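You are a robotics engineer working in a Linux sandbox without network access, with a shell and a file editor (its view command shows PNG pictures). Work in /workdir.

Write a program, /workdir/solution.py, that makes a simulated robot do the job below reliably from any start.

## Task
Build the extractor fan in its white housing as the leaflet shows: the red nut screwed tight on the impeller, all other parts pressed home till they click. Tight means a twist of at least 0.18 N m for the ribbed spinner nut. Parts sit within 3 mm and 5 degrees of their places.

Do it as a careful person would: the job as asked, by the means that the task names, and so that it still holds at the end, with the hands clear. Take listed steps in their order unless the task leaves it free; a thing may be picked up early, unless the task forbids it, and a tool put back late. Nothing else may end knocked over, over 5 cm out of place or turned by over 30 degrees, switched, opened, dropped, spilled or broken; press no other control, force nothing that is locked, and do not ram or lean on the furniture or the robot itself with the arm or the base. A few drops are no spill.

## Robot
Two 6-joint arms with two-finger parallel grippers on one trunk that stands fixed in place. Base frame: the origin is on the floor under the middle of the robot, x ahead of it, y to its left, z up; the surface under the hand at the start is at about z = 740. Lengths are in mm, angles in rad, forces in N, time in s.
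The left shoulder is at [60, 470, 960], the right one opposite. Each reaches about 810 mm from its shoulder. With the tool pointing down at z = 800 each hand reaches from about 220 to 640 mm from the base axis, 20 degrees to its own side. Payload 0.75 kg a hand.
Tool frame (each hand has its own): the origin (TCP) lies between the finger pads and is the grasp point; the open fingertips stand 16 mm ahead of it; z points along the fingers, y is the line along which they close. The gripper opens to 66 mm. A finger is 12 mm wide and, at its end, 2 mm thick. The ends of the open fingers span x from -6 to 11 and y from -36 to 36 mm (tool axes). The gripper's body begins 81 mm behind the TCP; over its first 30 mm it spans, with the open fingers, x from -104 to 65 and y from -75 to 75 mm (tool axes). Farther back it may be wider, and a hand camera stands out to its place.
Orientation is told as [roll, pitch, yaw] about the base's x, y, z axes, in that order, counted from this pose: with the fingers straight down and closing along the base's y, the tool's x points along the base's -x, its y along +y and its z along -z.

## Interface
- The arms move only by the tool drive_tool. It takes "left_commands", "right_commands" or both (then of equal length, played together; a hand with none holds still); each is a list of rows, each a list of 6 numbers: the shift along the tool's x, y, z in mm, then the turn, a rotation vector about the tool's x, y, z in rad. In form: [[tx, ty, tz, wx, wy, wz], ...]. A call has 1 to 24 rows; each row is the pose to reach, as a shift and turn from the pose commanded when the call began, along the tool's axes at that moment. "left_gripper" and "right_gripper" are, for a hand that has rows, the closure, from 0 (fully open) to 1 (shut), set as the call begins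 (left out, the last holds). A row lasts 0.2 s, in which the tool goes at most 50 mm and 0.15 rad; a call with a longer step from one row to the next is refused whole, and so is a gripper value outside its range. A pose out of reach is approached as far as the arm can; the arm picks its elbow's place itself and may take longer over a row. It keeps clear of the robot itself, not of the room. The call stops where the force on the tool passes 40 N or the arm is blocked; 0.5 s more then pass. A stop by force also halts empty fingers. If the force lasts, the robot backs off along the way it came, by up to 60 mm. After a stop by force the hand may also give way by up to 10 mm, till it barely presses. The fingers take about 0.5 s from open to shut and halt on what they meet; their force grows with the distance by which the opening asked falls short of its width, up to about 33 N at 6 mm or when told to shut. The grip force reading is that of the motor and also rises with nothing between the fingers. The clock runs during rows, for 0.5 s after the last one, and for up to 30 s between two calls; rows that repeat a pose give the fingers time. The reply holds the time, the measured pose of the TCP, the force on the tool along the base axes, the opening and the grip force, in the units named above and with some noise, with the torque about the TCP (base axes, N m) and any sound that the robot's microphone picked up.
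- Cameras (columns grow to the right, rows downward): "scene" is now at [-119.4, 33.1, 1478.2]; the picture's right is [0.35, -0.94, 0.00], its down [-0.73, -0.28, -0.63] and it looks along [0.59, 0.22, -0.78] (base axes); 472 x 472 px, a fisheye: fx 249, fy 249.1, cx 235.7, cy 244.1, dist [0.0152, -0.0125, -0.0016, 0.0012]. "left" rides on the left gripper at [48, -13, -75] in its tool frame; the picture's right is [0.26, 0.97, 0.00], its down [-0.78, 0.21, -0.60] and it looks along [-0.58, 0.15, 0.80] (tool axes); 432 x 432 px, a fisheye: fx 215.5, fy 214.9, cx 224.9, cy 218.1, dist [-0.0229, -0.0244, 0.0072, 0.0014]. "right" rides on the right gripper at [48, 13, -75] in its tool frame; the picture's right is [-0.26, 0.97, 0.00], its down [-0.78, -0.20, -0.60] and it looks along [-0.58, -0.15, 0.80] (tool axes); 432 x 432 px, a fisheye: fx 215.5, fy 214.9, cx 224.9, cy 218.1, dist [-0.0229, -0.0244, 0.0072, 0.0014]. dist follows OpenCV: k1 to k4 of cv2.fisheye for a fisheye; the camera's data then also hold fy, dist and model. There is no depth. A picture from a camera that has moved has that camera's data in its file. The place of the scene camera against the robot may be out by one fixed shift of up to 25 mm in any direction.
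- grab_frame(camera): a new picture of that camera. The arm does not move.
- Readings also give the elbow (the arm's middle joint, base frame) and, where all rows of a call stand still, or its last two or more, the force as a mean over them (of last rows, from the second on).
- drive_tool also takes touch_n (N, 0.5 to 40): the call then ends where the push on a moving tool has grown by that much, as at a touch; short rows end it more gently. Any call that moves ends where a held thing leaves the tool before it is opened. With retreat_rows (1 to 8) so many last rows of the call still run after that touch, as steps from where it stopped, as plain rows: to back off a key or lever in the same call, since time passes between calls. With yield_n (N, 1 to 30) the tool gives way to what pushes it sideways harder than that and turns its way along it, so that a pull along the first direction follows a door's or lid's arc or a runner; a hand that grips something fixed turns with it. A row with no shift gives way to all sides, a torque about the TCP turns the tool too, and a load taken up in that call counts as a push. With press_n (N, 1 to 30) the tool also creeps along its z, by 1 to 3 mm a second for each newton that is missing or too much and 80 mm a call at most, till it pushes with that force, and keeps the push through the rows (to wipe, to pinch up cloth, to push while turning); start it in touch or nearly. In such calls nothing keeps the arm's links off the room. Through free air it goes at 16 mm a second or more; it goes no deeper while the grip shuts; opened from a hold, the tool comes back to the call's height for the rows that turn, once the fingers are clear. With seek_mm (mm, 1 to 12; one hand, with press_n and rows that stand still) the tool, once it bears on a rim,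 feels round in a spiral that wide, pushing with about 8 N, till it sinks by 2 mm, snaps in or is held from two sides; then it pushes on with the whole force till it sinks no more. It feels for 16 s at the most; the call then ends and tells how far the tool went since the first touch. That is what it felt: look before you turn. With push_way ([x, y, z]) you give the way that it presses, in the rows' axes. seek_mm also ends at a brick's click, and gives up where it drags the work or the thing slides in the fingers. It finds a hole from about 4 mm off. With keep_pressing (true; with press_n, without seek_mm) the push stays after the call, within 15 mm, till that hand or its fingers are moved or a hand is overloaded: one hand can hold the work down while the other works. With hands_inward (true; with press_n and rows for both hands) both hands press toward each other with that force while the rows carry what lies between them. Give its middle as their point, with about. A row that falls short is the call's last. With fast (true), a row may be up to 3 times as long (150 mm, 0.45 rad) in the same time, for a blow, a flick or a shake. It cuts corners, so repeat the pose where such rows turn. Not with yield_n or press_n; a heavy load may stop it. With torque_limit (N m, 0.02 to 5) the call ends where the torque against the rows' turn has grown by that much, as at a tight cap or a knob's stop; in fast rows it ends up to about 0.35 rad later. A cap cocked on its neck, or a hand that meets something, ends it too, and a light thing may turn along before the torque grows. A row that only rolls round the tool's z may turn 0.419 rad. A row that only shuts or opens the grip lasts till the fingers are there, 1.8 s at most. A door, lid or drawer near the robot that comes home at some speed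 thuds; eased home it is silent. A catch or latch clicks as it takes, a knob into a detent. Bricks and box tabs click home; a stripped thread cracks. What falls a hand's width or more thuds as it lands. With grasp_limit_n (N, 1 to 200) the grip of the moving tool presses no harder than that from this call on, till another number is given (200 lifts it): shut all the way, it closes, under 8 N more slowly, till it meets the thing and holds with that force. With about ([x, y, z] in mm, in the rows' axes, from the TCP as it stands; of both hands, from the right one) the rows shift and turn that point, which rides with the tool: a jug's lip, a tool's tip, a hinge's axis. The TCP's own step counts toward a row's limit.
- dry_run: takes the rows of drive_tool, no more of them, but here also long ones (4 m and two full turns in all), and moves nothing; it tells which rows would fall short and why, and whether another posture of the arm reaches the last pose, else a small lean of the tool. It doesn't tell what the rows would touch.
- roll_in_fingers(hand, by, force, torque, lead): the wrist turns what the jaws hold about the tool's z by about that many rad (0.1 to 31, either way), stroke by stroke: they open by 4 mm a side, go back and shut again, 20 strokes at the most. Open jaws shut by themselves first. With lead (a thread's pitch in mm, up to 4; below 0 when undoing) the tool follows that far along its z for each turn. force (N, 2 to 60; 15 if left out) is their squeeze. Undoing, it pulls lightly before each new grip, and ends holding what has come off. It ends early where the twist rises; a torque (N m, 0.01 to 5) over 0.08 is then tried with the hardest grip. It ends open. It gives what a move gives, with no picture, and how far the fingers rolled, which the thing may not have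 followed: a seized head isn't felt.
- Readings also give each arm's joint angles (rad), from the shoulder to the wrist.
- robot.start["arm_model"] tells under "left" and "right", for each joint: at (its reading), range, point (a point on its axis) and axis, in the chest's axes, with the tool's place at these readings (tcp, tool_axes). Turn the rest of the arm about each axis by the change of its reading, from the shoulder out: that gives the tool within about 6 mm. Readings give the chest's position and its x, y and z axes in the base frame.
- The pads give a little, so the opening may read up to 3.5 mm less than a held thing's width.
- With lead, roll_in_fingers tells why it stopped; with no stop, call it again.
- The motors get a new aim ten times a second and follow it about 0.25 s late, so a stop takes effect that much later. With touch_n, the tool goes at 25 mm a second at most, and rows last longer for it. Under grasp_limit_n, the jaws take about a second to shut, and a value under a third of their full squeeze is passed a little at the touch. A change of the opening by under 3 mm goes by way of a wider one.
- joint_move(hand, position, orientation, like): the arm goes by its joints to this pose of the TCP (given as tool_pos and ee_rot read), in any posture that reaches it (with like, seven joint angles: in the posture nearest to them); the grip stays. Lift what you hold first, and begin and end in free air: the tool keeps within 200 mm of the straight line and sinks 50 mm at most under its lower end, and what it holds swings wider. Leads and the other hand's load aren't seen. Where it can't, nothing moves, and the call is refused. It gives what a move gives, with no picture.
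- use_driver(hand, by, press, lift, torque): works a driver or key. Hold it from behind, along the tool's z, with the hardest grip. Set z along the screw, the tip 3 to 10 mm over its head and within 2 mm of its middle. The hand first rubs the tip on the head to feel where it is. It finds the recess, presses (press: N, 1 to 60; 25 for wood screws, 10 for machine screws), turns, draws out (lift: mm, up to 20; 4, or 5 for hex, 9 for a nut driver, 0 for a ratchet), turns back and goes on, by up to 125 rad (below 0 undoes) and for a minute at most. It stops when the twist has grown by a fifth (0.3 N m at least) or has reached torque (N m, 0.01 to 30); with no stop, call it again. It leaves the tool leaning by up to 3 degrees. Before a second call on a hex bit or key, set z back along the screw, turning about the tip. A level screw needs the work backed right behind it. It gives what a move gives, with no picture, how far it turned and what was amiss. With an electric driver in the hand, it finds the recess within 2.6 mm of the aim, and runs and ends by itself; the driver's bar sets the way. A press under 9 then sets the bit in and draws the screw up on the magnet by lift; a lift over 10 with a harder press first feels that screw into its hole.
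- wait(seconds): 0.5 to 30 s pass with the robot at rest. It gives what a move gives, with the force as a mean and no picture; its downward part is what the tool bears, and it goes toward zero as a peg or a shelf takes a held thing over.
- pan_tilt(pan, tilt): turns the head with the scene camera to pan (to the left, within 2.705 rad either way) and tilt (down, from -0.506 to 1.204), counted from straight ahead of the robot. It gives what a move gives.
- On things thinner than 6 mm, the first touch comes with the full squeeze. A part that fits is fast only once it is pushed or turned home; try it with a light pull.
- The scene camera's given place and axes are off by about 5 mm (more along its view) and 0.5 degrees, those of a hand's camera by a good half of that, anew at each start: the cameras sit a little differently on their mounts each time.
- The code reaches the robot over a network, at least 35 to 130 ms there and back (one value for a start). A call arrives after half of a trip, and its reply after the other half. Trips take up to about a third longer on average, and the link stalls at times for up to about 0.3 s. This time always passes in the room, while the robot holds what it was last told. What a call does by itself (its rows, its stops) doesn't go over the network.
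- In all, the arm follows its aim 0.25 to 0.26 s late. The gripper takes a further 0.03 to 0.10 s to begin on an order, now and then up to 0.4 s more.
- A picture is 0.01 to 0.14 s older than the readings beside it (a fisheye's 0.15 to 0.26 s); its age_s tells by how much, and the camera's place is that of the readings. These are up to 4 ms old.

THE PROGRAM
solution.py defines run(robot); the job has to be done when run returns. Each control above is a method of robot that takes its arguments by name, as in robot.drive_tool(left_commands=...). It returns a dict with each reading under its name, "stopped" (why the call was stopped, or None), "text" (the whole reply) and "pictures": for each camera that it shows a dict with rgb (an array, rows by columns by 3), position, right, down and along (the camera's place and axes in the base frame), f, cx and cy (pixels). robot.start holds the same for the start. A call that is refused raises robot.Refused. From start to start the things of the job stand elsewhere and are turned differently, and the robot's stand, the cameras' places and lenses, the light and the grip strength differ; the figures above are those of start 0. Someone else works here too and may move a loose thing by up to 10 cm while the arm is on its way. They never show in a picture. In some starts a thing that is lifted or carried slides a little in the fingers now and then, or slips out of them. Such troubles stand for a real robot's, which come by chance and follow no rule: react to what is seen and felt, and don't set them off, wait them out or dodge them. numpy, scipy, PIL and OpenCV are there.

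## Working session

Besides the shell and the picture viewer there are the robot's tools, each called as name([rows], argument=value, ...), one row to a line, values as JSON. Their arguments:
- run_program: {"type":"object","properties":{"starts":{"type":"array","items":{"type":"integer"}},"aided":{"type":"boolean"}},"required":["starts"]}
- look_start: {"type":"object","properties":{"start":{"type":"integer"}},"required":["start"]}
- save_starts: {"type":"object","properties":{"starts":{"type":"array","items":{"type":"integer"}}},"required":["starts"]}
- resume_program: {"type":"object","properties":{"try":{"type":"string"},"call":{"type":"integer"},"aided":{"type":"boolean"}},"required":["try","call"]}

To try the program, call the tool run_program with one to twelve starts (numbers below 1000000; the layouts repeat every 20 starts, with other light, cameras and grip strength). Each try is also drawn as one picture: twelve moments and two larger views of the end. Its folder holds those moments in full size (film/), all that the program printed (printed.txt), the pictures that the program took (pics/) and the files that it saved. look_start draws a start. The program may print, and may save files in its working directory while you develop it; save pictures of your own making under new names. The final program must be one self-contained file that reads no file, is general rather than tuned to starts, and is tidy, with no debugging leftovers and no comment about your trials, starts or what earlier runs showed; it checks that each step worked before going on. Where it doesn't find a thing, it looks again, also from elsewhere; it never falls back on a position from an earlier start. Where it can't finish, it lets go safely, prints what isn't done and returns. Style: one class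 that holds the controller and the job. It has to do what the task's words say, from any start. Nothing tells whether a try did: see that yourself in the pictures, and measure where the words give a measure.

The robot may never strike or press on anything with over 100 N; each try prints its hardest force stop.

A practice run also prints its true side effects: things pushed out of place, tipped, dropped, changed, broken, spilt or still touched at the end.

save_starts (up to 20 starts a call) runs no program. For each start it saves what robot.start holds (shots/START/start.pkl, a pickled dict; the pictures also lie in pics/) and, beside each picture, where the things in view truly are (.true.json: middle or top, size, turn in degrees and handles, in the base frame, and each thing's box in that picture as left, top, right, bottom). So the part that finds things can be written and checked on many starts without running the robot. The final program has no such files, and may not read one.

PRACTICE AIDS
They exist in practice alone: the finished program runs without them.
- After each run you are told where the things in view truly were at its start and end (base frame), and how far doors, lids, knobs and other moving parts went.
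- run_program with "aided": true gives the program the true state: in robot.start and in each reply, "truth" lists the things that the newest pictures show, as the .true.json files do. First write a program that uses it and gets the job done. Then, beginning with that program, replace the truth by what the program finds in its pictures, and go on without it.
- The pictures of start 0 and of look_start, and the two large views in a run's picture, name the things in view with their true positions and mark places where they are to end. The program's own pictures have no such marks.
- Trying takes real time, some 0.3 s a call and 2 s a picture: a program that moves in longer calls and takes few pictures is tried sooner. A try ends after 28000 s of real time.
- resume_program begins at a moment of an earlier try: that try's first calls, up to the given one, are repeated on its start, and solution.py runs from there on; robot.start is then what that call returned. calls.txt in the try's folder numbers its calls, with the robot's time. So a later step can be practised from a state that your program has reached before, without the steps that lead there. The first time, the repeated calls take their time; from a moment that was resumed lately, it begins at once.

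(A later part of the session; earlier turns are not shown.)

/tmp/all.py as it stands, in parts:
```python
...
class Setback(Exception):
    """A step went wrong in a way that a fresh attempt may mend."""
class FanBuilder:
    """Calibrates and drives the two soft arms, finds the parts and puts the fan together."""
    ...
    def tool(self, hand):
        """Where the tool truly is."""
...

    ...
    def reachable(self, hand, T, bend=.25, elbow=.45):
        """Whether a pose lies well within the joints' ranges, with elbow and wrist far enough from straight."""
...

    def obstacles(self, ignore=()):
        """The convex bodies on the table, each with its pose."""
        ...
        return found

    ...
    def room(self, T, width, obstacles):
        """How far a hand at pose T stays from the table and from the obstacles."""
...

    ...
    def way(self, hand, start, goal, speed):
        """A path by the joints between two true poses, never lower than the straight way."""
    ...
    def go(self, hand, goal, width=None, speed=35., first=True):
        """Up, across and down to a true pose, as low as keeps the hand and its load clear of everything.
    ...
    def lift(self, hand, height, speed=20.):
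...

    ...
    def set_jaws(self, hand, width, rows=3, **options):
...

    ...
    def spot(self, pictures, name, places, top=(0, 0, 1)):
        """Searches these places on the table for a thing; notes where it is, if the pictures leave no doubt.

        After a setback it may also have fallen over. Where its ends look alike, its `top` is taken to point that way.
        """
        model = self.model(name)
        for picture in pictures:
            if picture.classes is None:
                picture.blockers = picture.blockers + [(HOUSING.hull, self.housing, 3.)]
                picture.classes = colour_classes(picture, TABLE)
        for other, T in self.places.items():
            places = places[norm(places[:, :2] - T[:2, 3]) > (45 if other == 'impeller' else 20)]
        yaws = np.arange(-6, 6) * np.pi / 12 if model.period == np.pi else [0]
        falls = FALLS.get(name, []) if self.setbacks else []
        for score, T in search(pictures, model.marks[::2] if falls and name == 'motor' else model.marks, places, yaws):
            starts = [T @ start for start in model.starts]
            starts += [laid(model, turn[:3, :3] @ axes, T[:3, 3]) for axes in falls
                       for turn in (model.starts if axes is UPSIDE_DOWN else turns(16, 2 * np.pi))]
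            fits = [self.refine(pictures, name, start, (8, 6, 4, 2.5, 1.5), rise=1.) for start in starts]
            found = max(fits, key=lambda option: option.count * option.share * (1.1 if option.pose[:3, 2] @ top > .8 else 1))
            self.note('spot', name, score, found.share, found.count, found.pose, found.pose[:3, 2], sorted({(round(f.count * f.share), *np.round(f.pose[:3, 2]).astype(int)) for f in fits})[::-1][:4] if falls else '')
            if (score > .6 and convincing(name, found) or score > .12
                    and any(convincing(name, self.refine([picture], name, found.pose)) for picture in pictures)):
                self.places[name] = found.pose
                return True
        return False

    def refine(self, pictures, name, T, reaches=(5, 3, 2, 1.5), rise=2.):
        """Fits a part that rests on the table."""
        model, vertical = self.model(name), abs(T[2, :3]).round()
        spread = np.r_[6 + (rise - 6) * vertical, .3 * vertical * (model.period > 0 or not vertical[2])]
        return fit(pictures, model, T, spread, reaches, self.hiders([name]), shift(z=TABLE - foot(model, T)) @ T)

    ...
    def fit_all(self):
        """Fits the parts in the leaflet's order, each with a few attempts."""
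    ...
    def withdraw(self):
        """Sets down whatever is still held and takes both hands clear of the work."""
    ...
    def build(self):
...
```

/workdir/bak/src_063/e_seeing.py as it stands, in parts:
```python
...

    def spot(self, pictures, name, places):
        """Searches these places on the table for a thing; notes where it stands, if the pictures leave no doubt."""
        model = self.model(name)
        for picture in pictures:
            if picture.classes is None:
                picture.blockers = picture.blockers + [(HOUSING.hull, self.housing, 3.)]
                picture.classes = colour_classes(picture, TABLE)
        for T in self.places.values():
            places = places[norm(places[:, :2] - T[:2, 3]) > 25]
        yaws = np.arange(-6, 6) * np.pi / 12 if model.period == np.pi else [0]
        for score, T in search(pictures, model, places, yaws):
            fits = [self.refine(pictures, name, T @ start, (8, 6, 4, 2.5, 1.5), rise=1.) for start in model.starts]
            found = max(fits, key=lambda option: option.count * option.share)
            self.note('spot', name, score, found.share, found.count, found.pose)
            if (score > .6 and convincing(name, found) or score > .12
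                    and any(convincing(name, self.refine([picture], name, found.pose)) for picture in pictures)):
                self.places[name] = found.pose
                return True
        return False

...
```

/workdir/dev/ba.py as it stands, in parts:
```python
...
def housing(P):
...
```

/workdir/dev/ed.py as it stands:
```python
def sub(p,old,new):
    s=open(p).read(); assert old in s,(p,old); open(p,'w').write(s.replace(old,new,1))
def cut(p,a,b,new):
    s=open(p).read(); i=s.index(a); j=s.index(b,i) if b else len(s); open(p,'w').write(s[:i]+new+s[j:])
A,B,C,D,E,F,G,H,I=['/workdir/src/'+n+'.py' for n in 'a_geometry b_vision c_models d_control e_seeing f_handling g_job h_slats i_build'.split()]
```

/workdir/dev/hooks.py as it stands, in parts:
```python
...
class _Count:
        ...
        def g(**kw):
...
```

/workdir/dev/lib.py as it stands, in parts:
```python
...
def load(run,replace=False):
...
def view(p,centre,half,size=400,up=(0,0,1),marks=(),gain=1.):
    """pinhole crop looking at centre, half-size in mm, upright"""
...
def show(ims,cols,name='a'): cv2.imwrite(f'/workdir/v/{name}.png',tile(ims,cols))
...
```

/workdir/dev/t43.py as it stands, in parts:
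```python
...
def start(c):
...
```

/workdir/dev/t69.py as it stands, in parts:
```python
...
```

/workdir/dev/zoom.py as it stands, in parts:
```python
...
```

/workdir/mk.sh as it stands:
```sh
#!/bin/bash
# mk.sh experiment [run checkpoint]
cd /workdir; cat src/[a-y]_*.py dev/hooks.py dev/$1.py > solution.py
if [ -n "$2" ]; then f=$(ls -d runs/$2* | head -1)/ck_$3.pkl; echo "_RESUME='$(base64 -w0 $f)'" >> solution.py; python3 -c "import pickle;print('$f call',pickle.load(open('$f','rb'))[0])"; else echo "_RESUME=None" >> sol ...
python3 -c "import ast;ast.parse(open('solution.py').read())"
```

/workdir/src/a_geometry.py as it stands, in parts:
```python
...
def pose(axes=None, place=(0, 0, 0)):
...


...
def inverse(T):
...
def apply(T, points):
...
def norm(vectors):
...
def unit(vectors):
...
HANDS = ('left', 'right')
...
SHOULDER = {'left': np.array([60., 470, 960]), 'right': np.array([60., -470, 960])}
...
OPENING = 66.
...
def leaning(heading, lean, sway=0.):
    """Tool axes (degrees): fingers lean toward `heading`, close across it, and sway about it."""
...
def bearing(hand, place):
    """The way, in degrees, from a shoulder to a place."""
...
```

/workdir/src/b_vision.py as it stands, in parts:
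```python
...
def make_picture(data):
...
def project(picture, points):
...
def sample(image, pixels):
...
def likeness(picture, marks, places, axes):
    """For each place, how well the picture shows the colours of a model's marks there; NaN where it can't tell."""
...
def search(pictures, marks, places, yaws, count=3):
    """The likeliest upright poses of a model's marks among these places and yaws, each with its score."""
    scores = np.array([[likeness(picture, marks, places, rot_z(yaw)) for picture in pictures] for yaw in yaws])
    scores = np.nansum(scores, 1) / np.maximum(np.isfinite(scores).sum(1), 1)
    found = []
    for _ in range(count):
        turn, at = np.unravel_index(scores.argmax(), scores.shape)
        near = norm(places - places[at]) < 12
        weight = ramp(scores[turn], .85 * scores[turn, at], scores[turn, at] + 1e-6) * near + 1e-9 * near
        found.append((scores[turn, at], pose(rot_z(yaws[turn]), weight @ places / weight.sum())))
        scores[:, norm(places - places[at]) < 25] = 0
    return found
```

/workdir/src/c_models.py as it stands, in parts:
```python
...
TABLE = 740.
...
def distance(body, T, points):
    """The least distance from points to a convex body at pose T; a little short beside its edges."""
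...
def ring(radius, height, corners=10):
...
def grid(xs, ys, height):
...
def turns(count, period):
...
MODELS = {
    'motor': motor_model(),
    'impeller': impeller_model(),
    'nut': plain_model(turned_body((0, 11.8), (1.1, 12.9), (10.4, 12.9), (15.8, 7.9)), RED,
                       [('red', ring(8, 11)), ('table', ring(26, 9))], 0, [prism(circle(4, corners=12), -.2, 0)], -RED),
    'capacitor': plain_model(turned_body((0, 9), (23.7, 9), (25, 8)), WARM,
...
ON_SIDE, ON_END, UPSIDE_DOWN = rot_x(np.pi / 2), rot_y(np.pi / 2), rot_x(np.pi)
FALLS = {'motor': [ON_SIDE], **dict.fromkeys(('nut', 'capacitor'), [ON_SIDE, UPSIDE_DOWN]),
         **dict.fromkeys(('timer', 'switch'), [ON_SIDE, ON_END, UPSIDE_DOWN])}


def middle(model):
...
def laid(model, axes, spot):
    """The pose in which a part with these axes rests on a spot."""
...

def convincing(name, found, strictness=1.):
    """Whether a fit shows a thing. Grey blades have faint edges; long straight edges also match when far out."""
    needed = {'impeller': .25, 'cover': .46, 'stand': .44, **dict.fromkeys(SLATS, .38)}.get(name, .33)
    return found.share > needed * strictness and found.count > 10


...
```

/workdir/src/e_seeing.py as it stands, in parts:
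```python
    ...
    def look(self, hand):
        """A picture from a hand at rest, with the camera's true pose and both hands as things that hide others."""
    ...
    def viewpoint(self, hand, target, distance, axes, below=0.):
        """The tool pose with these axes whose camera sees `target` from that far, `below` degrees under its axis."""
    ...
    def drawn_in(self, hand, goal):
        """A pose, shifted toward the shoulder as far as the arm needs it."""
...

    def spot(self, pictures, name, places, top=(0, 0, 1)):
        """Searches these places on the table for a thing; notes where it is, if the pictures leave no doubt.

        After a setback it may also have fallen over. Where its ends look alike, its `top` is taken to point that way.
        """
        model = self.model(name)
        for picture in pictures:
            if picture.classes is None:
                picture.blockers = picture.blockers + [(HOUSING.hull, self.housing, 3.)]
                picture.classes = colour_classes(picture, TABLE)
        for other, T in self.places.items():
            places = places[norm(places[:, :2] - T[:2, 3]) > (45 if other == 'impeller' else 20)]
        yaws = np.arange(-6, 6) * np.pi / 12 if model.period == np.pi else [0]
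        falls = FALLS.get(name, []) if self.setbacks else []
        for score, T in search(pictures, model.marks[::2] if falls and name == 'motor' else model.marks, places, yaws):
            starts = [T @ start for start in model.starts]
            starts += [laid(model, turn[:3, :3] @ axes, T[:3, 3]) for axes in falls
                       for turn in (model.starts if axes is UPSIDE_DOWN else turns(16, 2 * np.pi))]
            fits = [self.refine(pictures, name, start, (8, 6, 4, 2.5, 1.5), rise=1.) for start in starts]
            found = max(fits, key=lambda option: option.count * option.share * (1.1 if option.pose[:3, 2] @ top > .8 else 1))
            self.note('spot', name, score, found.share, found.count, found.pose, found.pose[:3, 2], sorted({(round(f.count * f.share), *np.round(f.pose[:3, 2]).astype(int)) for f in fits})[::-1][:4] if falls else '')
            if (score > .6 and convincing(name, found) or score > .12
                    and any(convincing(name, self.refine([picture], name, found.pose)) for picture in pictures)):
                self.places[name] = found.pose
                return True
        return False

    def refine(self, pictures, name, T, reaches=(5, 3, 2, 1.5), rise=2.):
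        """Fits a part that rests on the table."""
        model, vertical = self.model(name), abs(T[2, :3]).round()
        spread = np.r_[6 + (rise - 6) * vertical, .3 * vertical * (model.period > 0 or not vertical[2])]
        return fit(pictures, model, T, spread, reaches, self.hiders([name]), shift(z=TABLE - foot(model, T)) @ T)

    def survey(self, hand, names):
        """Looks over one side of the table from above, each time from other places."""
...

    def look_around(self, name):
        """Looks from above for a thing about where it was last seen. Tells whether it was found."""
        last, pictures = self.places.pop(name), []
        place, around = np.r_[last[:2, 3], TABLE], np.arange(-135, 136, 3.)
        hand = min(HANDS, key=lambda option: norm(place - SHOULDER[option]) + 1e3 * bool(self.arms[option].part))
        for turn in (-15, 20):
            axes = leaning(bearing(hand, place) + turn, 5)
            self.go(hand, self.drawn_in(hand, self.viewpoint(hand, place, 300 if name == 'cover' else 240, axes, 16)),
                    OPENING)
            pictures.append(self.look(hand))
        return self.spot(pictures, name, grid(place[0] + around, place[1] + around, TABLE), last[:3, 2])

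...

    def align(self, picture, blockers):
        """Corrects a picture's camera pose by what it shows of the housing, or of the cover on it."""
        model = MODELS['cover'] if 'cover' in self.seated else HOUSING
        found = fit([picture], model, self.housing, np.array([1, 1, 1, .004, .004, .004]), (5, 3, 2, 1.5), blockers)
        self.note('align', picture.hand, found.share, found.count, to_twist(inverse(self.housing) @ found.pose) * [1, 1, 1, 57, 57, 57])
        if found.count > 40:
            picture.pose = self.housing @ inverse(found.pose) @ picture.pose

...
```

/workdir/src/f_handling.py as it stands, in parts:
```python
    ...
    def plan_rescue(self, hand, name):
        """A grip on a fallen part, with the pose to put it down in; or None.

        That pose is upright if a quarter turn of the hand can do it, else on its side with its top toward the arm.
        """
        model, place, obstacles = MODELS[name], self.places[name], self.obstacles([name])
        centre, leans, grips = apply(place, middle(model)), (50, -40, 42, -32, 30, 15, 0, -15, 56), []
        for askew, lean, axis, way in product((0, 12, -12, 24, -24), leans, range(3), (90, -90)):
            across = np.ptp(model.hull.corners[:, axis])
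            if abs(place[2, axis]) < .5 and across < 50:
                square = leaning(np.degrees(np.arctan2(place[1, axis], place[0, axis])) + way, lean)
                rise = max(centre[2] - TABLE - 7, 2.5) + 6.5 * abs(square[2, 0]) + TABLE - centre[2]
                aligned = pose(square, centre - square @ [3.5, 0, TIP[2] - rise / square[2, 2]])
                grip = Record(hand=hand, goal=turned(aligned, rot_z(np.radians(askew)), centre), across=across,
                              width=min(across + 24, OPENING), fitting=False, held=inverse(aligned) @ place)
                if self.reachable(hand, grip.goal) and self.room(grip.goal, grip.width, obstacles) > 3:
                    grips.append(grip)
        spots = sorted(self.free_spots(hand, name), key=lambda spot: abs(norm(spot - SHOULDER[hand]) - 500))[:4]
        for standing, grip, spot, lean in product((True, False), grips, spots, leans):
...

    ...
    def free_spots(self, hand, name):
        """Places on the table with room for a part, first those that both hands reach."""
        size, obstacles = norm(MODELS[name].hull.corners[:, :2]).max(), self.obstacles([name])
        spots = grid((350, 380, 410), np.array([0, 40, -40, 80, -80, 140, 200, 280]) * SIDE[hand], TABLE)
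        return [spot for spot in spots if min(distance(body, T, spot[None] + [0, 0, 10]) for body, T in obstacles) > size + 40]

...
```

```bash
cd /workdir && for s in 66 68 70 71; do echo == $s; grep -E "DROP|FETCHED|Setback|Error|gripped|spot.*\[\(" runs/065_start$s/log.txt | cut -d' ' -f2- | tr -s ' ' | sed -n "$(case $s in 66) echo '/DROP switch/,$p';; 68) echo '/DROP timer/,$p';; 70) echo '/DROP capac/,/FETCHED capac/p';; 71) echo '/DROP timer/,/FETCHED timer/p';; esac)" | sed -E 's/T\[([^ ]* ?[^ ]+ [^ ]+ [^ ]+) [^]]*\]/\1/' | cut -c1-200; done
```

```text
== 66
c557 DROP switch [ 630.99 -414.44 780.19] ([610.0, -416.0, 752.0], 164)
c563 spot switch 0.67 0.76 55  601.9 -426.2 749.4 [ 0.92 0.4 -0. ] [(42, 1, 0, 0), (38, 1, 0, 0), (29, -1, 0, 0), (27, -1, 0, 0)]
c579 spot switch 0.76 0.74 49  602.7 -425.4 749.3 [ 0.92 0.4 -0. ] [(36, 1, 0, 0), (33, 1, 0, 0), (29, -1, 0, 0), (27, -1, 0, 0)]
c592 gripped switch 27.00
c612 spot switch 0.72 0.55 36  351.9 -143. 762.1 [-0. 0. -1.] [(20, 0, 0, -1), (18, 0, 0, -1), (17, 0, 0, 1), (16, 0, 0, -1)]
c629 spot switch 0.70 0.55 36  351.3 -141.3 762.3 [-0. -0. -1.] [(20, 0, 0, -1), (19, 0, 0, -1), (15, 0, 1, 0), (15, 0, 0, -1)]
c643 spot switch 0.71 0.60 39  351.5 -141.7 762.3 [-0. 0. -1.] [(23, 0, 0, -1), (21, 0, 0, -1), (20, 0, 0, 1), (18, 0, 0, 1)]
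c654 spot switch 0.70 0.65 42  351.6 -141.4 762.2 [-0. -0. -1.] [(27, 0, 0, -1), (21, 0, 0, 1), (18, 0, 0, -1), (18, 0, -1, 0)]
c668 spot switch 0.72 0.61 40  351.5 -141.6 762.4 [-0. -0. -1.] [(24, 0, 0, -1), (23, 0, 0, -1), (20, 0, 0, 1), (17, 0, 0, 1)]
c682 spot switch 0.70 0.58 38  351.3 -141.1 762.2 [-0. 0. -1.] [(22, 0, 0, -1), (16, 1, 0, 0), (15, 0, 1, 0), (15, 0, 0, -1)]
c696 spot switch 0.72 0.54 35  351.3 -141.7 762.2 [-0. 0. -1.] [(19, 0, 0, -1), (17, 0, 0, -1), (16, 0, 0, 1), (15, 0, 0, 1)]
c710 spot switch 0.70 0.60 39  351.5 -141.8 762.4 [-0. 0. -1.] [(23, 0, 0, -1), (19, 0, 0, 1), (18, 0, 1, 0), (17, 0, 0, 1)]
c724 spot switch 0.71 0.57 37  351.7 -141.6 762.2 [-0. -0. -1.] [(21, 0, 0, 1), (21, 0, 0, -1), (18, 0, 0, -1), (17, 0, 0, -1)]
c724 Setback the switch could not be picked up
== 68
c382 DROP timer [ 617.22 -455.52 789.42] ([582.0, -422.0, 752.0], 180)
c389 spot timer 1.00 0.70 71  586.2 -422.4 740.5 [0. 0. 1.] [(49, 0, 0, 1), (47, 0, 0, 1), (45, 0, 0, 1), (43, 0, 0, 1)]
c401 gripped timer 14.80
c403 FETCHED timer ([582.0, -421.0, 783.0], 179)
c426 gripped switch 31.50
c433 DROP switch [ 787.63 -339.83 796.45] ([773.0, -272.0, 749.0], 90)
c439 spot switch 0.70 0.86 24  782.5 -284.4 749.1 [-0.34 0.94 0. ] [(21, 0, 1, 0), (19, 0, 1, 0), (17, 0, 1, 0), (16, 0, -1, 0)]
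c445 spot switch 0.64 0.75 48  783.5 -285. 749.2 [-0.34 0.94 0. ] [(36, 0, 1, 0), (30, 0, 1, 0), (29, 0, 1, 0), (29, 0, -1, 0)]
c451 spot switch 0.66 0.77 50  782.7 -285.5 749.3 [-0.34 0.94 0. ] [(38, 0, 1, 0), (35, 0, 1, 0), (32, 0, 1, 0), (27, 0, -1, 0)]
c457 spot switch 0.67 0.73 47  782.5 -285. 749.6 [-0.31 0.95 0. ] [(35, 0, 1, 0), (31, 0, -1, 0), (30, 0, -1, 0), (28, 0, 1, 0)]
c463 spot switch 0.64 0.72 46  782.6 -285.3 749.2 [-0.33 0.95 0. ] [(33, 0, 1, 0), (32, 0, -1, 0), (30, 0, -1, 0), (29, 0, -1, 0)]
c469 spot switch 0.66 0.77 49  782.7 -285.2 749.1 [-0.34 0.94 0. ] [(38, 0, 1, 0), (36, 0, 1, 0), (34, 0, 1, 0), (26, 0, 1, 0)]
c475 spot switch 0.69 0.80 51  782.2 -285.4 749.4 [-0.32 0.95 0. ] [(41, 0, 1, 0), (39, 0, 1, 0), (33, 0, -1, 0), (32, 0, -1, 0)]
c481 spot switch 0.68 0.70 45  782.1 -285.4 749.4 [-0.31 0.95 0. ] [(32, 0, 1, 0), (30, 0, 1, 0), (30, 0, -1, 0), (29, 0, -1, 0)]
c487 spot switch 0.64 0.77 49  782.3 -285.4 749.3 [-0.31 0.95 0. ] [(38, 0, 1, 0), (35, 0, 1, 0), (32, 0, 1, 0), (30, 0, -1, 0)]
c493 spot switch 0.68 0.69 47  778.1 -286.7 754.1 [-0.37 0.93 0. ] [(32, 0, 1, 0), (26, 0, -1, 0), (25, 0, 1, 0), (24, 0, 1, 0)]
c499 spot switch 0.70 0.69 44  782. -285.3 749.5 [-0.31 0.95 0. ] [(30, 0, 1, 0), (28, 0, 1, 0), (27, 0, -1, 0), (25, 0, -1, 0)]
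c499 Setback the switch could not be picked up
== 70
c251 DROP capacitor [ 380.74 -298.44 779.67] ([368.0, -321.0, 749.0], 90)
c257 spot capacitor 1.00 0.68 42  360.1 -332.9 749.1 [ 0.52 0.85 -0. ] [(28, 1, 1, 0), (28, -1, -1, 0), (24, -1, -1, 0), (23, -1, -1, 0)]
c270 gripped capacitor 16.80
c290 spot capacitor 1.00 0.41 30  411.7 -197. 739.7 [-0. -0. 1.] [(13, 0, 0, -1), (12, 0, 0, 1), (3, 1, 1, 0), (3, 1, 0, 0)]
c302 gripped capacitor 16.60
c328 gripped capacitor 16.60
c330 FETCHED capacitor ([351.0, 2.0, 783.0], 180)
== 71
c407 DROP timer [ 727.8 -241.87 777.06] ([731.0, -281.0, 748.0], 90)
c413 spot timer 1.00 0.75 47  726.5 -284.1 748.2 [0.78 0.62 0. ] [(35, 1, 1, 0), (31, 1, 1, 0), (31, -1, -1, 0), (29, -1, -1, 0)]
c425 gripped timer 38.80
c444 spot timer 1.00 0.60 53  347.8 -131. 748.4 [ 0.31 -0.95 0. ] [(32, 0, 1, 0), (32, 0, -1, 0), (31, 0, 1, 0), (30, 0, 1, 0)]
c456 gripped timer 39.40
c481 spot timer 1.00 0.67 65  352.7 -137. 740.5 [0. 0. 1.] [(44, 0, 0, 1), (40, 0, 0, 1), (40, 0, 0, -1), (38, 0, 0, 1)]
c494 gripped timer 14.80
c496 FETCHED timer ([349.0, -139.0, 781.0], 180)
```

```bash
cd /workdir && cat > dev/t70.py <<'EOF'
exec(open('/workdir/dev/lib.py').read())
import re
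ims=[]
for spec in sys.argv[1:]:
    run,calls,c=spec.split(':'); c=np.array(c.split(','),float); P,d=load(run)
    L=open(sorted(glob.glob(f'/workdir/runs/{run}*'))[0]+'/log.txt').read()
    pics=[(int(a),int(b)) for a,b in re.findall(r' c(\d+) picture (\d+)',L)]
    a,z=map(int,calls.split('-'))
    for call,i in pics:
        if a<=call<=z: ims.append(view(P[i],c[:3],c[3] if len(c)>3 else 30,200))
show(ims[:18],6)
EOF
python3 dev/t70.py 065_start66:558-563:603,-425,750 065_start66:605-626:351,-142,750 065_start66:205-216:408,-302,748 065_start68:383-392:586,-422,752 065_start70:285-293:411,-197,752; grep -E "near switch" runs/065_start66/log.txt | tail -14 | head -5
```

```text
915.8 c622 near switch 0.28 19 3.75 T[ 351.  -143.7  763.  -104.3 -146.7   -0. ]
939.5 c633 near switch 0.34 19 0.85 T[ 350.5 -141.9  762.9 -115.7 -137.9    0. ]
942.0 c636 near switch 0.24 16 0.86 T[ 349.1 -141.7  764.3 -117.2 -136.6   -0. ]
965.0 c647 near switch 0.30 17 0.13 T[ 350.1 -141.6  763.4 -117.5 -136.3   -0. ]
987.2 c658 near switch 0.38 21 0.54 T[ 350.4 -141.4  762.9 -118.2 -135.8    0. ]
```

View /workdir/v/a.png

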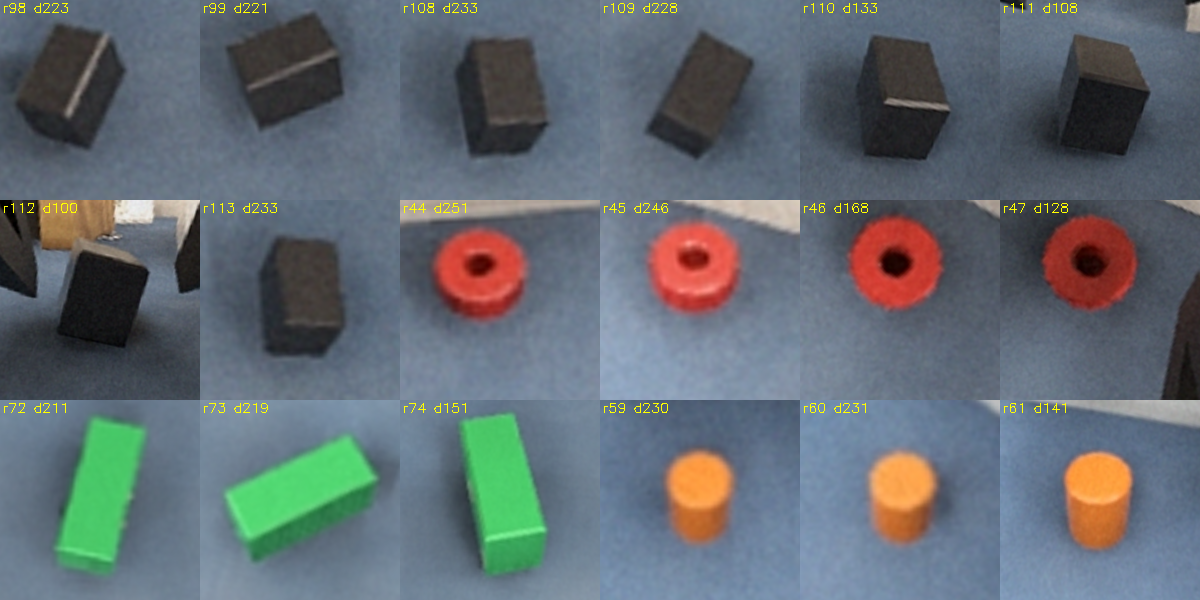

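```bash
cd /workdir/dev && cat > x.py <<'EOF'
from ed import *
sub(C,'''         **dict.fromkeys(('timer', 'switch'), [ON_SIDE, ON_END, UPSIDE_DOWN])}
''','''         **dict.fromkeys(('timer', 'switch'), [ON_SIDE, ON_END, UPSIDE_DOWN])}
BADGES = {'capacitor': ring(3, 25, 4), 'timer': ring(2, 25, 4), 'switch': grid((0,), (-8, 8), 24)}
''')
sub(C,'''def convincing(''','''def badge_weight(pictures, name, T):
    """Over 1 where pictures that face a part's top show its knobs or its disc, under 1 where they show its plain colour."""
    facing = [picture for picture in pictures if name in BADGES
              and unit(apply(inverse(T), picture.pose[:3, 3]) - BADGES[name][0])[2] > .4]
    plain = [likeness(picture, [(MODELS[name].marks[0][0], BADGES[name])], T[None, :3, 3], T[:3, :3])[0]
             for picture in facing]
    plain = [value for value in plain if np.isfinite(value)]
    return 1.3 - .8 * np.mean(plain) if plain else 1.


def convincing(''')
sub(E,'''    def spot(self, pictures, name, places, top=(0, 0, 1)):''','''    def spot(self, pictures, name, places):''')
sub(E,'''        After a setback it may also have fallen over. Where its ends look alike, its `top` is taken to point that way.
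''','''        After a setback it may also have fallen over.
''')
sub(E,'''(1.1 if option.pose[:3, 2] @ top > .8 else 1))''','''badge_weight(pictures, name, option.pose))''')
sub(E,'''round(f.count * f.share),''','''round(f.count * f.share*badge_weight(pictures, name, f.pose)),''')
sub(E,'''        """Fits a part that rests on the table."""
        model, vertical = self.model(name), abs(T[2, :3]).round()
        spread = np.r_[6 + (rise - 6) * vertical, .3 * vertical * (model.period > 0 or not vertical[2])]
''','''        """Fits a part that rests on the table; upside down on its knobs it may lean."""
        model, vertical = self.model(name), abs(T[2, :3]).round()
        leaning_over = .2 * (T[2, 2] < -.9 and model.period > 0)
        spread = np.r_[np.where(vertical, rise, 6), np.where(vertical, .3 * (model.period > 0 or not vertical[2]), leaning_over)]
''')
cut(E,"    def look_around(","    def align(",'''    def look_around(self, name, closely=False):
        """Looks for a thing about where it was last seen, or `closely` at its sides. Tells whether it was found."""
        place, pictures = np.r_[self.places[name][:2, 3], TABLE], []
        hand = min(HANDS, key=lambda option: norm(place - SHOULDER[option]) + 1e3 * bool(self.arms[option].part))
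        for turn, lean, below in ((-50, 20, 10), (0, 5, 16), (50, 20, 10)) if closely else ((-15, 5, 16), (20, 5, 16)):
            goals = [self.drawn_in(hand, self.viewpoint(hand, place, far, leaning(bearing(hand, place) + turn, lean), below))
                     for far in range(180 if closely else 300 if name == 'cover' else 240, 331, 30)]
            self.go(hand, next((T for T in goals if self.room(T, OPENING, self.obstacles()) > 20), goals[-1]), OPENING)
            pictures.append(self.look(hand))
        del self.places[name]
        around = np.arange(-10, 11) * 3. if closely else np.arange(-45, 46) * 3.
        return self.spot(pictures, name, grid(place[0] + around, place[1] + around, TABLE))

    def locate(self, name):
        """Finds a loose thing: near where it was, or else anywhere on the table; and how it lies, if it may have fallen."""
        if name in self.places:
            self.look_around(name)
        for hand in HANDS[::1 if name in ('motor', 'impeller', 'stand') else -1]:
            if name not in self.places:
                self.survey(hand, [name])
        if name in self.places and name in FALLS and self.setbacks:
            self.look_around(name, closely=True)
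        if name not in self.places:
            raise Setback(f'the {name} was not found')

''')
sub(F,'''(50, -40, 42, -32, 30, 15, 0, -15, 56), []''','''(50, -40, 42, -32, 30, 15, 0, -15, 56, 62), []''')
sub(F,'''rise = max(centre[2] - TABLE - 7, 2.5) + 6.5 * abs(square[2, 0]) + TABLE - centre[2]''','''rise = max(-7 if lean < 55 else -2.5, TABLE + 2.5 - centre[2]) + 6.5 * abs(square[2, 0])''')
sub(F,'''        size, obstacles = norm(MODELS[name].hull.corners[:, :2]).max(), self.obstacles([name])''','''        needed, obstacles = min(norm(MODELS[name].hull.corners[:, :2]).max() + 40, 135), self.obstacles([name])''')
sub(F,'''grid((350, 380, 410), np.array''','''grid((350, 380, 410, 320), np.array''')
sub(F,'''for body, T in obstacles) > size + 40]''','''for body, T in obstacles) > needed]''')
EOF
python3 x.py && python3 t69.py 064 | grep -v " 0 -" | cut -c1-150; sed -n '/def look_around/,/def locate/p' ../src/e_seeing.py | head -5; cd ..; python3 - <<'EOF'
import json,glob
for f in glob.glob('/workdir/shots/0/pics/*.true.json'):
    print([k for k in json.load(open(f))])
EOF
```

```text
60 capacitor true [432.0, -362.0, 752.0] 180 -95.0 | (array([ 424., -364.,  752.]), array([ 0., -0., -1.])) 1.0s
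      grip ('right', 90, 18.0, array([ 355., -128.,  749.]), array([-0.36, -0.93,  0.  ])) 2.1s
61 capacitor true [540.0, -428.0, 749.0] 90 23.0 | (array([ 534., -427.,  749.]), array([ 0.39, -0.92, -0.  ])) 1.0s
      grip ('right', 113, 18.0, array([ 350., -140.,  740.]), array([-0., -0.,  1.])) 0.3s
62 capacitor true [568.0, -445.0, 749.0] 90 -63.0 | (array([ 571., -443.,  749.]), array([-0.88, -0.48, -0.  ])) 0.9s
      grip ('right', 29, 18.0, array([ 410., -200.,  740.]), array([-0., -0.,  1.])) 0.3s
63 capacitor true [653.0, -396.0, 749.0] 90 -89.0 | (array([ 649., -405.,  749.]), array([-1., -0., -0.])) 0.9s
      grip ('right', -180, 18.0, array([ 348., -140.,  741.]), array([0.14, 0.02, 0.99])) 0.2s
63 timer true [532.0, -445.0, 748.0] 90 -53.0 | (array([ 529., -451.,  748.]), array([ 0.51, -0.86, -0.  ])) 2.7s
      grip ('right', 120, 40.0, array([ 350., -140.,  740.]), array([-0., -0.,  1.])) 0.2s
63 switch true [678.0, -356.0, 749.0] 90 -55.0 | (array([ 598., -286.,  751.]), array([-0.  ,  0.01, -1.  ])) 2.7s
      grip None 0.2s
64 capacitor true [445.0, -320.0, 749.0] 90 -177.0 | (array([ 445., -322.,  749.]), array([ 0.06, -1.  , -0.  ])) 0.9s
      grip ('right', 82, 18.0, array([ 349., -142.,  742.]), array([0.08, 0.19, 0.98])) 0.5s
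    def look_around(self, name, closely=False):
        """Looks for a thing about where it was last seen, or `closely` at its sides. Tells whether it was found."""
        place, pictures = np.r_[self.places[name][:2, 3], TABLE], []
        hand = min(HANDS, key=lambda option: norm(place - SHOULDER[option]) + 1e3 * bool(self.arms[option].part))
        for turn, lean, below in ((-50, 20, 10), (0, 5, 16), (50, 20, 10)) if closely else ((-15, 5, 16), (20, 5, 16)):
['time_s', 'things']
['time_s', 'things']
['time_s', 'things']
```

View /workdir/start0/pics/000_scene.png

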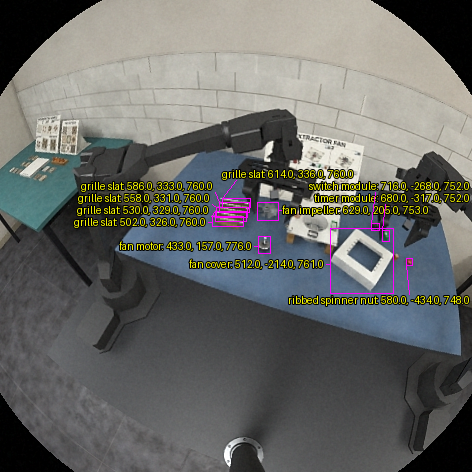

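```bash
cd /workdir/dev && cat > x.py <<'EOF'
from ed import *
cut(E,"        for score, T in search(","    def refine(",'''        candidates = []
        for score, T in search(pictures, model.marks[::2] if falls and name == 'motor' else model.marks, places, yaws):
            starts = [T @ start for start in model.starts]
            starts += [laid(model, turn[:3, :3] @ axes, T[:3, 3]) for axes in falls
                       for turn in (model.starts if axes is UPSIDE_DOWN else turns(16, 2 * np.pi))]
            fits = [self.refine(pictures, name, start, (8, 6, 4, 2.5, 1.5), rise=1.) for start in starts]
            found = max(fits, key=lambda option: option.count * option.share * badge_weight(pictures, name, option.pose))
            self.note('spot', name, score, found.share, found.count, found.pose, found.pose[:3, 2], sorted({(round(f.count * f.share*badge_weight(pictures, name, f.pose)), *np.round(f.pose[:3, 2]).astype(int)) for f in fits})[::-1][:4] if falls else '')
            if (score > .6 and convincing(name, found)
                    or any(convincing(name, self.refine([picture], name, found.pose)) for picture in pictures)):
                candidates.append((score * found.share ** 2, found.pose))
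        if candidates:
            self.places[name] = max(candidates, key=lambda candidate: candidate[0])[1]
        return bool(candidates)

''')
sub(B,'''        near = norm(places - places[at]) < 12
''','''        if scores[turn, at] < max([.12] + [score / 2 for score, _ in found]):
            break
        near = norm(places - places[at]) < 12
''')
sub(B,'''"""The likeliest upright poses''','''"""The few likely upright poses''')
EOF
python3 x.py && python3 t69.py 064 v | grep -B3 "^63 switch"| cut -c1-150; cat > t71.py <<'EOF'
exec(open('/workdir/dev/lib.py').read())
for s in (0,3,7,11,15):
    st=pickle.load(open(f'/workdir/shots/{s}/start.pkl','rb')); p=make_picture(st['pictures']['scene'])
    xs=np.arange(400,150,-2.); out=[]
    for y in (-300,0,200):
        v=sample(p.rgb,project(p,np.c_[xs,np.full(len(xs),y),np.full(len(xs),740)])[None])[0]; bl=v[:,2]-v[:,0]
        out.append(xs[np.argmax(bl<.4*np.median(bl[:20]))])
    print(s,out)
EOF
python3 t71.py
```

```text
   spot switch 0.39 0.19 13 [ 598. -286.  762.] [-0.    0.01 -1.  ] [(2, 0, 0, -1), (1, 1, 0, 0), (1, 0, 0, 1), (1, 0, 0, -1)]
   spot switch 0.38 0.83 69 [ 686. -358.  749.] [-0.83 -0.55  0.  ] [(57, -1, -1, 0), (56, -1, -1, 0), (52, 1, 1, 0), (49, 1, 1, 0)]
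   spot switch 0.38 0.19 13 [ 605. -256.  762.] [ 0.01  0.01 -1.  ] [(2, 0, 1, 0), (2, 0, 0, -1), (1, 0, 1, 0), (1, 0, 0, 1)]
63 switch true [678.0, -356.0, 749.0] 90 -55.0 | (array([ 677., -364.,  749.]), array([-0.83, -0.55,  0.  ])) 8.0s
0 [230.0, 232.0, 232.0]
3 [234.0, 232.0, 228.0]
7 [228.0, 230.0, 230.0]
11 [222.0, 226.0, 228.0]
15 [228.0, 230.0, 228.0]
```

```bash
cd /workdir && cat > dev/e22.py <<'EOF'
_pick=FanBuilder.pick; _TODO=None
def _pick_and_drop(b,name,g):
    global _TODO,rng
    if _TODO is None:
        rng=np.random.default_rng(int(abs(b.housing[0,3])*1000)%9973); _TODO=list(rng.choice(['motor','nut','capacitor','timer','switch'],2,replace=False))
    ok=_pick(b,name,g)
    if not ok or name not in _TODO: return ok
    _TODO.remove(name); hand=g.hand
    arm=b.arms[hand]; home=(b.tool(hand)@arm.held)[:3,3]
    for k in range(400):
        ax=leaning(rng.uniform(-180,180),rng.uniform(-42,-25)); p=home+np.r_[rng.normal(0,15+k*.4,2),rng.uniform(40,60)]
        T=pose(ax,p+[0,0,20*(name=='motor')])
        if b.reachable(hand,T) and b.room(T,50,b.obstacles())>15 and min(distance(x,y,np.array([[*(T@arm.held)[:2,3],750]])) for x,y in b.obstacles())>45: break
    else: return ok
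    b.go(hand,T); at=(b.tool(hand)@arm.held)[:3,3]; arm.part=None
    b.set_jaws(hand,OPENING); b.places[name]=pose(None,[*at[:2],TABLE]); b.lift(hand,40)
    T=[t for t in b.robot.grab_frame(camera=hand).get('truth') or [] if name in t['name']]
    raise Setback('DROP %s %s'%(name,(T[0]['centre'],T[0]['tilt']) if T else None))
FanBuilder.pick=_pick_and_drop
def experiment(b):
    if not _RESUME: return b.build()
    try: b.fit_all()
    except Setback as e: print('Stopped',e)
    b.withdraw()
EOF
./mk.sh e22; cp -r src bak/src_066
```

```text
(no output)
```

run_program(starts=[72,73,74,75,76,77,78,79,80,81,82,83], aided=true)

```text
start 72: the program ran to its end; ended at 1223 s after 790 calls; force stops 0; side effects: wf switch is still touched; picture: runs/066_start72/film.png
truly, at the start (base frame, mm): fan impeller middle [603.0, 181.0, 753.0], turned -101.0 degrees; fan motor middle [386.0, 78.0, 776.0], turned -100.0 degrees; ribbed spinner nut middle [395.0, -245.0, 748.0], turned -118.0 degrees; capacitor middle [436.0, -382.0, 752.0], turned -112.0 degrees; timer module middle [724.0, -337.0, 752.0], turned -96.0 degrees; switch module middle [684.0, -418.0, 752.0], turned -94.0 degrees; fan cover middle [550.0, -216.0, 761.0], turned -85.0 degrees; grille slat middle [482.0, 368.0, 760.0], turned -111.0 degrees; grille slat middle [508.0, 358.0, 760.0], turned -111.0 degrees; grille slat middle [534.0, 348.0, 760.0], turned -111.0 degrees; grille slat middle [560.0, 338.0, 760.0], turned -111.0 degrees; grille slat middle [586.0, 328.0, 760.0], turned -111.0 degrees; slat stand middle [534.0, 348.0, 748.0], turned -111.0 degrees
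truly, at the end (base frame, mm): fan impeller middle [581.0, 0.0, 801.0], turned 150.0 degrees; fan motor middle [580.0, 0.0, 786.0], turned -170.0 degrees; ribbed spinner nut middle [580.0, 0.0, 822.0], turned 51.0 degrees; capacitor middle [579.0, 72.0, 818.0], turned 18.0 degrees; timer module middle [580.0, -72.0, 818.0], turned -89.0 degrees; switch module middle [406.0, -325.0, 962.0], turned 130.0 degrees; fan cover middle [550.0, -216.0, 761.0], turned -85.0 degrees; grille slat middle [482.0, 368.0, 760.0], turned -111.0 degrees; grille slat middle [508.0, 358.0, 760.0], turned -111.0 degrees; grille slat middle [534.0, 348.0, 760.0], turned -111.0 degrees; grille slat middle [560.0, 338.0, 760.0], turned -111.0 degrees; grille slat middle [586.0, 328.0, 760.0], turned -111.0 degrees; slat stand middle [534.0, 348.0, 748.0], turned -111.0 degrees
Trying again: DROP nut ([324.0, -311.0, 752.0], 90).
Trying again: DROP switch ([638.0, -372.0, 749.0], 90).
Trying again: the right hand did not line up.
Trying again: the switch was not seen in the fingers.
Trying again: the switch was not seen in the fingers.
Stopped: the switch was not seen in the fingers. Not done: switch, cover, first slat, second slat, third slat, fourth slat, fifth slat

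start 73: the simulator could not run this start; take another

start 74: the program ran to its end; ended at 2410 s after 1655 calls; force stops 6, the hardest at 40 N; side effects: none; picture: runs/066_start74/film.png
truly, at the start (base frame, mm): fan impeller middle [662.0, 170.0, 753.0], turned -69.0 degrees; fan motor middle [475.0, 190.0, 776.0], turned -115.0 degrees; ribbed spinner nut middle [461.0, -403.0, 748.0], turned -112.0 degrees; capacitor middle [539.0, -419.0, 752.0], turned -112.0 degrees; timer module middle [744.0, -391.0, 752.0], turned -56.0 degrees; switch module middle [654.0, -404.0, 752.0], turned -104.0 degrees; fan cover middle [513.0, -213.0, 761.0], turned -109.0 degrees; grille slat middle [548.0, 389.0, 760.0], turned -87.0 degrees; grille slat middle [576.0, 390.0, 760.0], turned -87.0 degrees; grille slat middle [604.0, 391.0, 760.0], turned -87.0 degrees; grille slat middle [632.0, 393.0, 760.0], turned -87.0 degrees; grille slat middle [659.0, 394.0, 760.0], turned -87.0 degrees; slat stand middle [604.0, 391.0, 748.0], turned -87.0 degrees
truly, at the end (base frame, mm): fan impeller middle [580.0, 1.0, 801.0], turned -136.0 degrees; ribbed spinner nut middle [580.0, 0.0, 822.0], turned -167.0 degrees; timer module middle [580.0, -72.0, 818.0], turned 90.0 degrees; switch module middle [508.0, 0.0, 818.0], turned -89.0 degrees; fan cover middle [579.0, -1.0, 827.0], turned -90.0 degrees; grille slat middle [617.0, -1.0, 846.0], turned -90.0 degrees; grille slat middle [598.0, -1.0, 846.0], turned -90.0 degrees; grille slat middle [579.0, -1.0, 846.0], turned -90.0 degrees; grille slat middle [631.0, 393.0, 760.0], turned -88.0 degrees; grille slat middle [659.0, 394.0, 760.0], turned -88.0 degrees; slat stand middle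 [604.0, 391.0, 748.0], turned -88.0 degrees
Trying again: DROP motor ([479.0, 181.0, 761.0], 90).
Trying again: DROP timer ([684.0, -389.0, 752.0], 180).
Trying again: the third slat did not click home.
Trying again: the third slat did not click home.
Trying again: the third slat did not click home.
Trying again: the third slat did not click home.
Stopped: the third slat did not click home. Not done: third slat, fourth slat, fifth slat

start 75: the simulator could not run this start; take another

start 76: the program ran to its end; ended at 845 s after 535 calls; force stops 1, the hardest at 40 N; side effects: wf capacitor is still touched; picture: runs/066_start76/film.png
truly, at the start (base frame, mm): fan impeller middle [549.0, 174.0, 753.0], turned -85.0 degrees; fan motor middle [407.0, 135.0, 776.0], turned -89.0 degrees; ribbed spinner nut middle [418.0, -344.0, 748.0], turned -65.0 degrees; capacitor middle [538.0, -406.0, 752.0], turned -96.0 degrees; timer module middle [589.0, -439.0, 752.0], turned -75.0 degrees; switch module middle [714.0, -298.0, 752.0], turned -85.0 degrees; fan cover middle [569.0, -244.0, 761.0], turned -79.0 degrees; grille slat middle [442.0, 305.0, 760.0], turned -69.0 degrees; grille slat middle [468.0, 315.0, 760.0], turned -69.0 degrees; grille slat middle [494.0, 325.0, 760.0], turned -69.0 degrees; grille slat middle [520.0, 336.0, 760.0], turned -69.0 degrees; grille slat middle [547.0, 346.0, 760.0], turned -69.0 degrees; slat stand middle [494.0, 325.0, 748.0], turned -69.0 degrees
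truly, at the end (base frame, mm): fan impeller middle [580.0, 1.0, 801.0], turned -137.0 degrees; fan motor middle [580.0, 0.0, 786.0], turned -31.0 degrees; ribbed spinner nut middle [580.0, 0.0, 822.0], turned -157.0 degrees; capacitor middle [415.0, -328.0, 997.0], turned 89.0 degrees; timer module middle [589.0, -439.0, 752.0], turned -75.0 degrees; switch module middle [714.0, -298.0, 752.0], turned -85.0 degrees; fan cover middle [569.0, -244.0, 761.0], turned -79.0 degrees; grille slat middle [442.0, 305.0, 760.0], turned -69.0 degrees; grille slat middle [468.0, 315.0, 760.0], turned -69.0 degrees; grille slat middle [494.0, 325.0, 760.0], turned -69.0 degrees; grille slat middle [520.0, 336.0, 760.0], turned -69.0 degrees; grille slat middle [547.0, 346.0, 760.0], turned -69.0 degrees; slat stand middle [494.0, 325.0, 748.0], turned -69.0 degrees
Trying again: DROP motor ([370.0, 111.0, 776.0], 0).
Trying again: DROP capacitor ([596.0, -396.0, 749.0], 90).
Trying again: the right hand did not line up.
Trying again: there is no room to put the capacitor down.
Trying again: there is no room to put the capacitor down.
Stopped: there is no room to put the capacitor down. Not done: capacitor, timer, switch, cover, first slat, second slat, third slat, fourth slat, fifth slat

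start 77: the program ran to its end; ended at 2255 s after 1476 calls; force stops 0; side effects: none; picture: runs/066_start77/film.png
truly, at the start (base frame, mm): fan impeller middle [642.0, 200.0, 753.0], turned -86.0 degrees; fan motor middle [475.0, 155.0, 776.0], turned -70.0 degrees; ribbed spinner nut middle [381.0, -398.0, 748.0], turned -59.0 degrees; capacitor middle [509.0, -425.0, 752.0], turned -68.0 degrees; timer module middle [644.0, -399.0, 752.0], turned -119.0 degrees; switch module middle [768.0, -288.0, 752.0], turned -94.0 degrees; fan cover middle [522.0, -216.0, 761.0], turned -82.0 degrees; grille slat middle [446.0, 374.0, 760.0], turned -78.0 degrees; grille slat middle [473.0, 380.0, 760.0], turned -78.0 degrees; grille slat middle [500.0, 386.0, 760.0], turned -78.0 degrees; grille slat middle [528.0, 392.0, 760.0], turned -78.0 degrees; grille slat middle [555.0, 397.0, 760.0], turned -78.0 degrees; slat stand middle [500.0, 386.0, 748.0], turned -78.0 degrees
truly, at the end (base frame, mm): fan impeller middle [581.0, 0.0, 801.0], turned -129.0 degrees; fan motor middle [580.0, 0.0, 786.0], turned -146.0 degrees; ribbed spinner nut middle [580.0, 0.0, 822.0], turned -169.0 degrees; timer module middle [580.0, -72.0, 818.0], turned -90.0 degrees; fan cover middle [580.0, 0.0, 827.0], turned -90.0 degrees; grille slat middle [618.0, 0.0, 846.0], turned -90.0 degrees; grille slat middle [599.0, 0.0, 846.0], turned -90.0 degrees; grille slat middle [580.0, 0.0, 846.0], turned -90.0 degrees; grille slat middle [561.0, 0.0, 846.0], turned -90.0 degrees; grille slat middle [542.0, 0.0, 846.0], turned -90.0 degrees; slat stand middle [500.0, 386.0, 748.0], turned -78.0 degrees
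Trying again: DROP nut ([399.0, -379.0, 748.0], 180).
Trying again: the nut was not found.
Trying again: DROP switch ([715.0, -335.0, 749.0], 90).
The fan is built.

start 78: the simulator could not run this start; take another

start 79: the simulator could not run this start; take another

start 80: the program ran to its end; ended at 1722 s after 1157 calls; force stops 1, the hardest at 40 N; side effects: none; picture: runs/066_start80/film.png
truly, at the start (base frame, mm): fan impeller middle [629.0, 204.0, 753.0], turned -88.0 degrees; fan motor middle [433.0, 157.0, 776.0], turned -91.0 degrees; capacitor middle [575.0, -363.0, 752.0], turned -86.0 degrees; timer module middle [680.0, -317.0, 752.0], turned -70.0 degrees; switch module middle [716.0, -268.0, 752.0], turned -90.0 degrees; fan cover middle [512.0, -214.0, 761.0], turned -116.0 degrees; grille slat middle [503.0, 326.0, 760.0], turned -85.0 degrees; grille slat middle [531.0, 329.0, 760.0], turned -85.0 degrees; grille slat middle [558.0, 331.0, 760.0], turned -85.0 degrees; grille slat middle [586.0, 333.0, 760.0], turned -85.0 degrees; grille slat middle [614.0, 335.0, 760.0], turned -85.0 degrees; slat stand middle [558.0, 331.0, 748.0], turned -85.0 degrees
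truly, at the end (base frame, mm): fan impeller middle [581.0, 1.0, 801.0], turned -133.0 degrees; fan motor middle [580.0, 0.0, 786.0], turned -139.0 degrees; ribbed spinner nut middle [580.0, 0.0, 822.0], turned -29.0 degrees; timer module middle [580.0, -72.0, 819.0], turned 90.0 degrees; fan cover middle [580.0, 0.0, 827.0], turned -90.0 degrees; grille slat middle [618.0, 0.0, 846.0], turned -90.0 degrees; grille slat middle [599.0, 0.0, 846.0], turned -90.0 degrees; grille slat middle [580.0, 0.0, 846.0], turned -90.0 degrees; grille slat middle [561.0, 0.0, 846.0], turned -90.0 degrees; grille slat middle [542.0, 0.0, 846.0], turned -90.0 degrees; slat stand middle [559.0, 332.0, 748.0], turned -86.0 degrees
Trying again: DROP nut ([618.0, -562.0, 752.0], 90).
Trying again: DROP timer ([647.0, -353.0, 752.0], 0).
The fan is built.

start 81: the program ran to its end; ended at 1841 s after 1187 calls; force stops 0; side effects: none; picture: runs/066_start81/film.png
truly, at the start (base frame, mm): fan impeller middle [639.0, 191.0, 753.0], turned -70.0 degrees; fan motor middle [539.0, 215.0, 776.0], turned -96.0 degrees; timer module middle [642.0, -398.0, 752.0], turned -55.0 degrees; switch module middle [712.0, -400.0, 752.0], turned -75.0 degrees; fan cover middle [529.0, -256.0, 761.0], turned -95.0 degrees; grille slat middle [536.0, 336.0, 760.0], turned -63.0 degrees; grille slat middle [561.0, 349.0, 760.0], turned -63.0 degrees; grille slat middle [586.0, 361.0, 760.0], turned -63.0 degrees; grille slat middle [610.0, 374.0, 760.0], turned -63.0 degrees; grille slat middle [635.0, 387.0, 760.0], turned -63.0 degrees; slat stand middle [586.0, 361.0, 748.0], turned -63.0 degrees
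truly, at the end (base frame, mm): fan impeller middle [581.0, 1.0, 801.0], turned -133.0 degrees; fan cover middle [580.0, 0.0, 827.0], turned -90.0 degrees; grille slat middle [618.0, 0.0, 846.0], turned -90.0 degrees; grille slat middle [599.0, 0.0, 846.0], turned -90.0 degrees; grille slat middle [580.0, 0.0, 846.0], turned -90.0 degrees; grille slat middle [554.0, 15.0, 834.0], turned -91.0 degrees; grille slat middle [638.0, 387.0, 760.0], turned -65.0 degrees; slat stand middle [588.0, 362.0, 748.0], turned -65.0 degrees
Trying again: DROP nut ([428.0, -370.0, 748.0], 180).
Trying again: DROP switch ([666.0, -365.0, 749.0], 90).
Trying again: the fourth slat is not in its slots.
Trying again: the fourth slat caught on the rim of a slot.
Trying again: the fourth slat caught on the rim of a slot.
Trying again: the fourth slat is not in its slots.
Stopped: the fourth slat caught on the rim of a slot. Not done: fourth slat, fifth slat

start 82: the program ran to its end; ended at 1816 s after 1161 calls; force stops 1, the hardest at 40 N; side effects: none; picture: runs/066_start82/film.png
truly, at the start (base frame, mm): fan impeller middle [651.0, 189.0, 753.0], turned -113.0 degrees; fan motor middle [534.0, 205.0, 776.0], turned -59.0 degrees; timer module middle [638.0, -372.0, 752.0], turned -58.0 degrees; switch module middle [671.0, -430.0, 752.0], turned -81.0 degrees; fan cover middle [588.0, -229.0, 761.0], turned -86.0 degrees; grille slat middle [555.0, 383.0, 760.0], turned -121.0 degrees; grille slat middle [579.0, 369.0, 760.0], turned -121.0 degrees; grille slat middle [603.0, 355.0, 760.0], turned -121.0 degrees; grille slat middle [627.0, 340.0, 760.0], turned -121.0 degrees; grille slat middle [651.0, 326.0, 760.0], turned -121.0 degrees
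truly, at the end (base frame, mm): fan impeller middle [581.0, 0.0, 801.0], turned 154.0 degrees; ribbed spinner nut middle [580.0, 0.0, 822.0], turned 106.0 degrees; timer module middle [580.0, -72.0, 818.0], turned -89.0 degrees; fan cover middle [580.0, 0.0, 827.0], turned -90.0 degrees; grille slat middle [618.0, 0.0, 846.0], turned 90.0 degrees; grille slat middle [599.0, 0.0, 846.0], turned 90.0 degrees; grille slat middle [580.0, 0.0, 846.0], turned 90.0 degrees; grille slat middle [561.0, 0.0, 846.0], turned 90.0 degrees; grille slat middle [542.0, 0.0, 846.0], turned 90.0 degrees; slat stand middle [601.0, 355.0, 748.0], turned -122.0 degrees
Trying again: DROP nut ([562.0, -338.0, 748.0], 0).
Trying again: there is no room to put the nut down.
Trying again: DROP capacitor ([502.0, -412.0, 749.0], 90).
The fan is built.

start 83: the simulator could not run this start; take another
```

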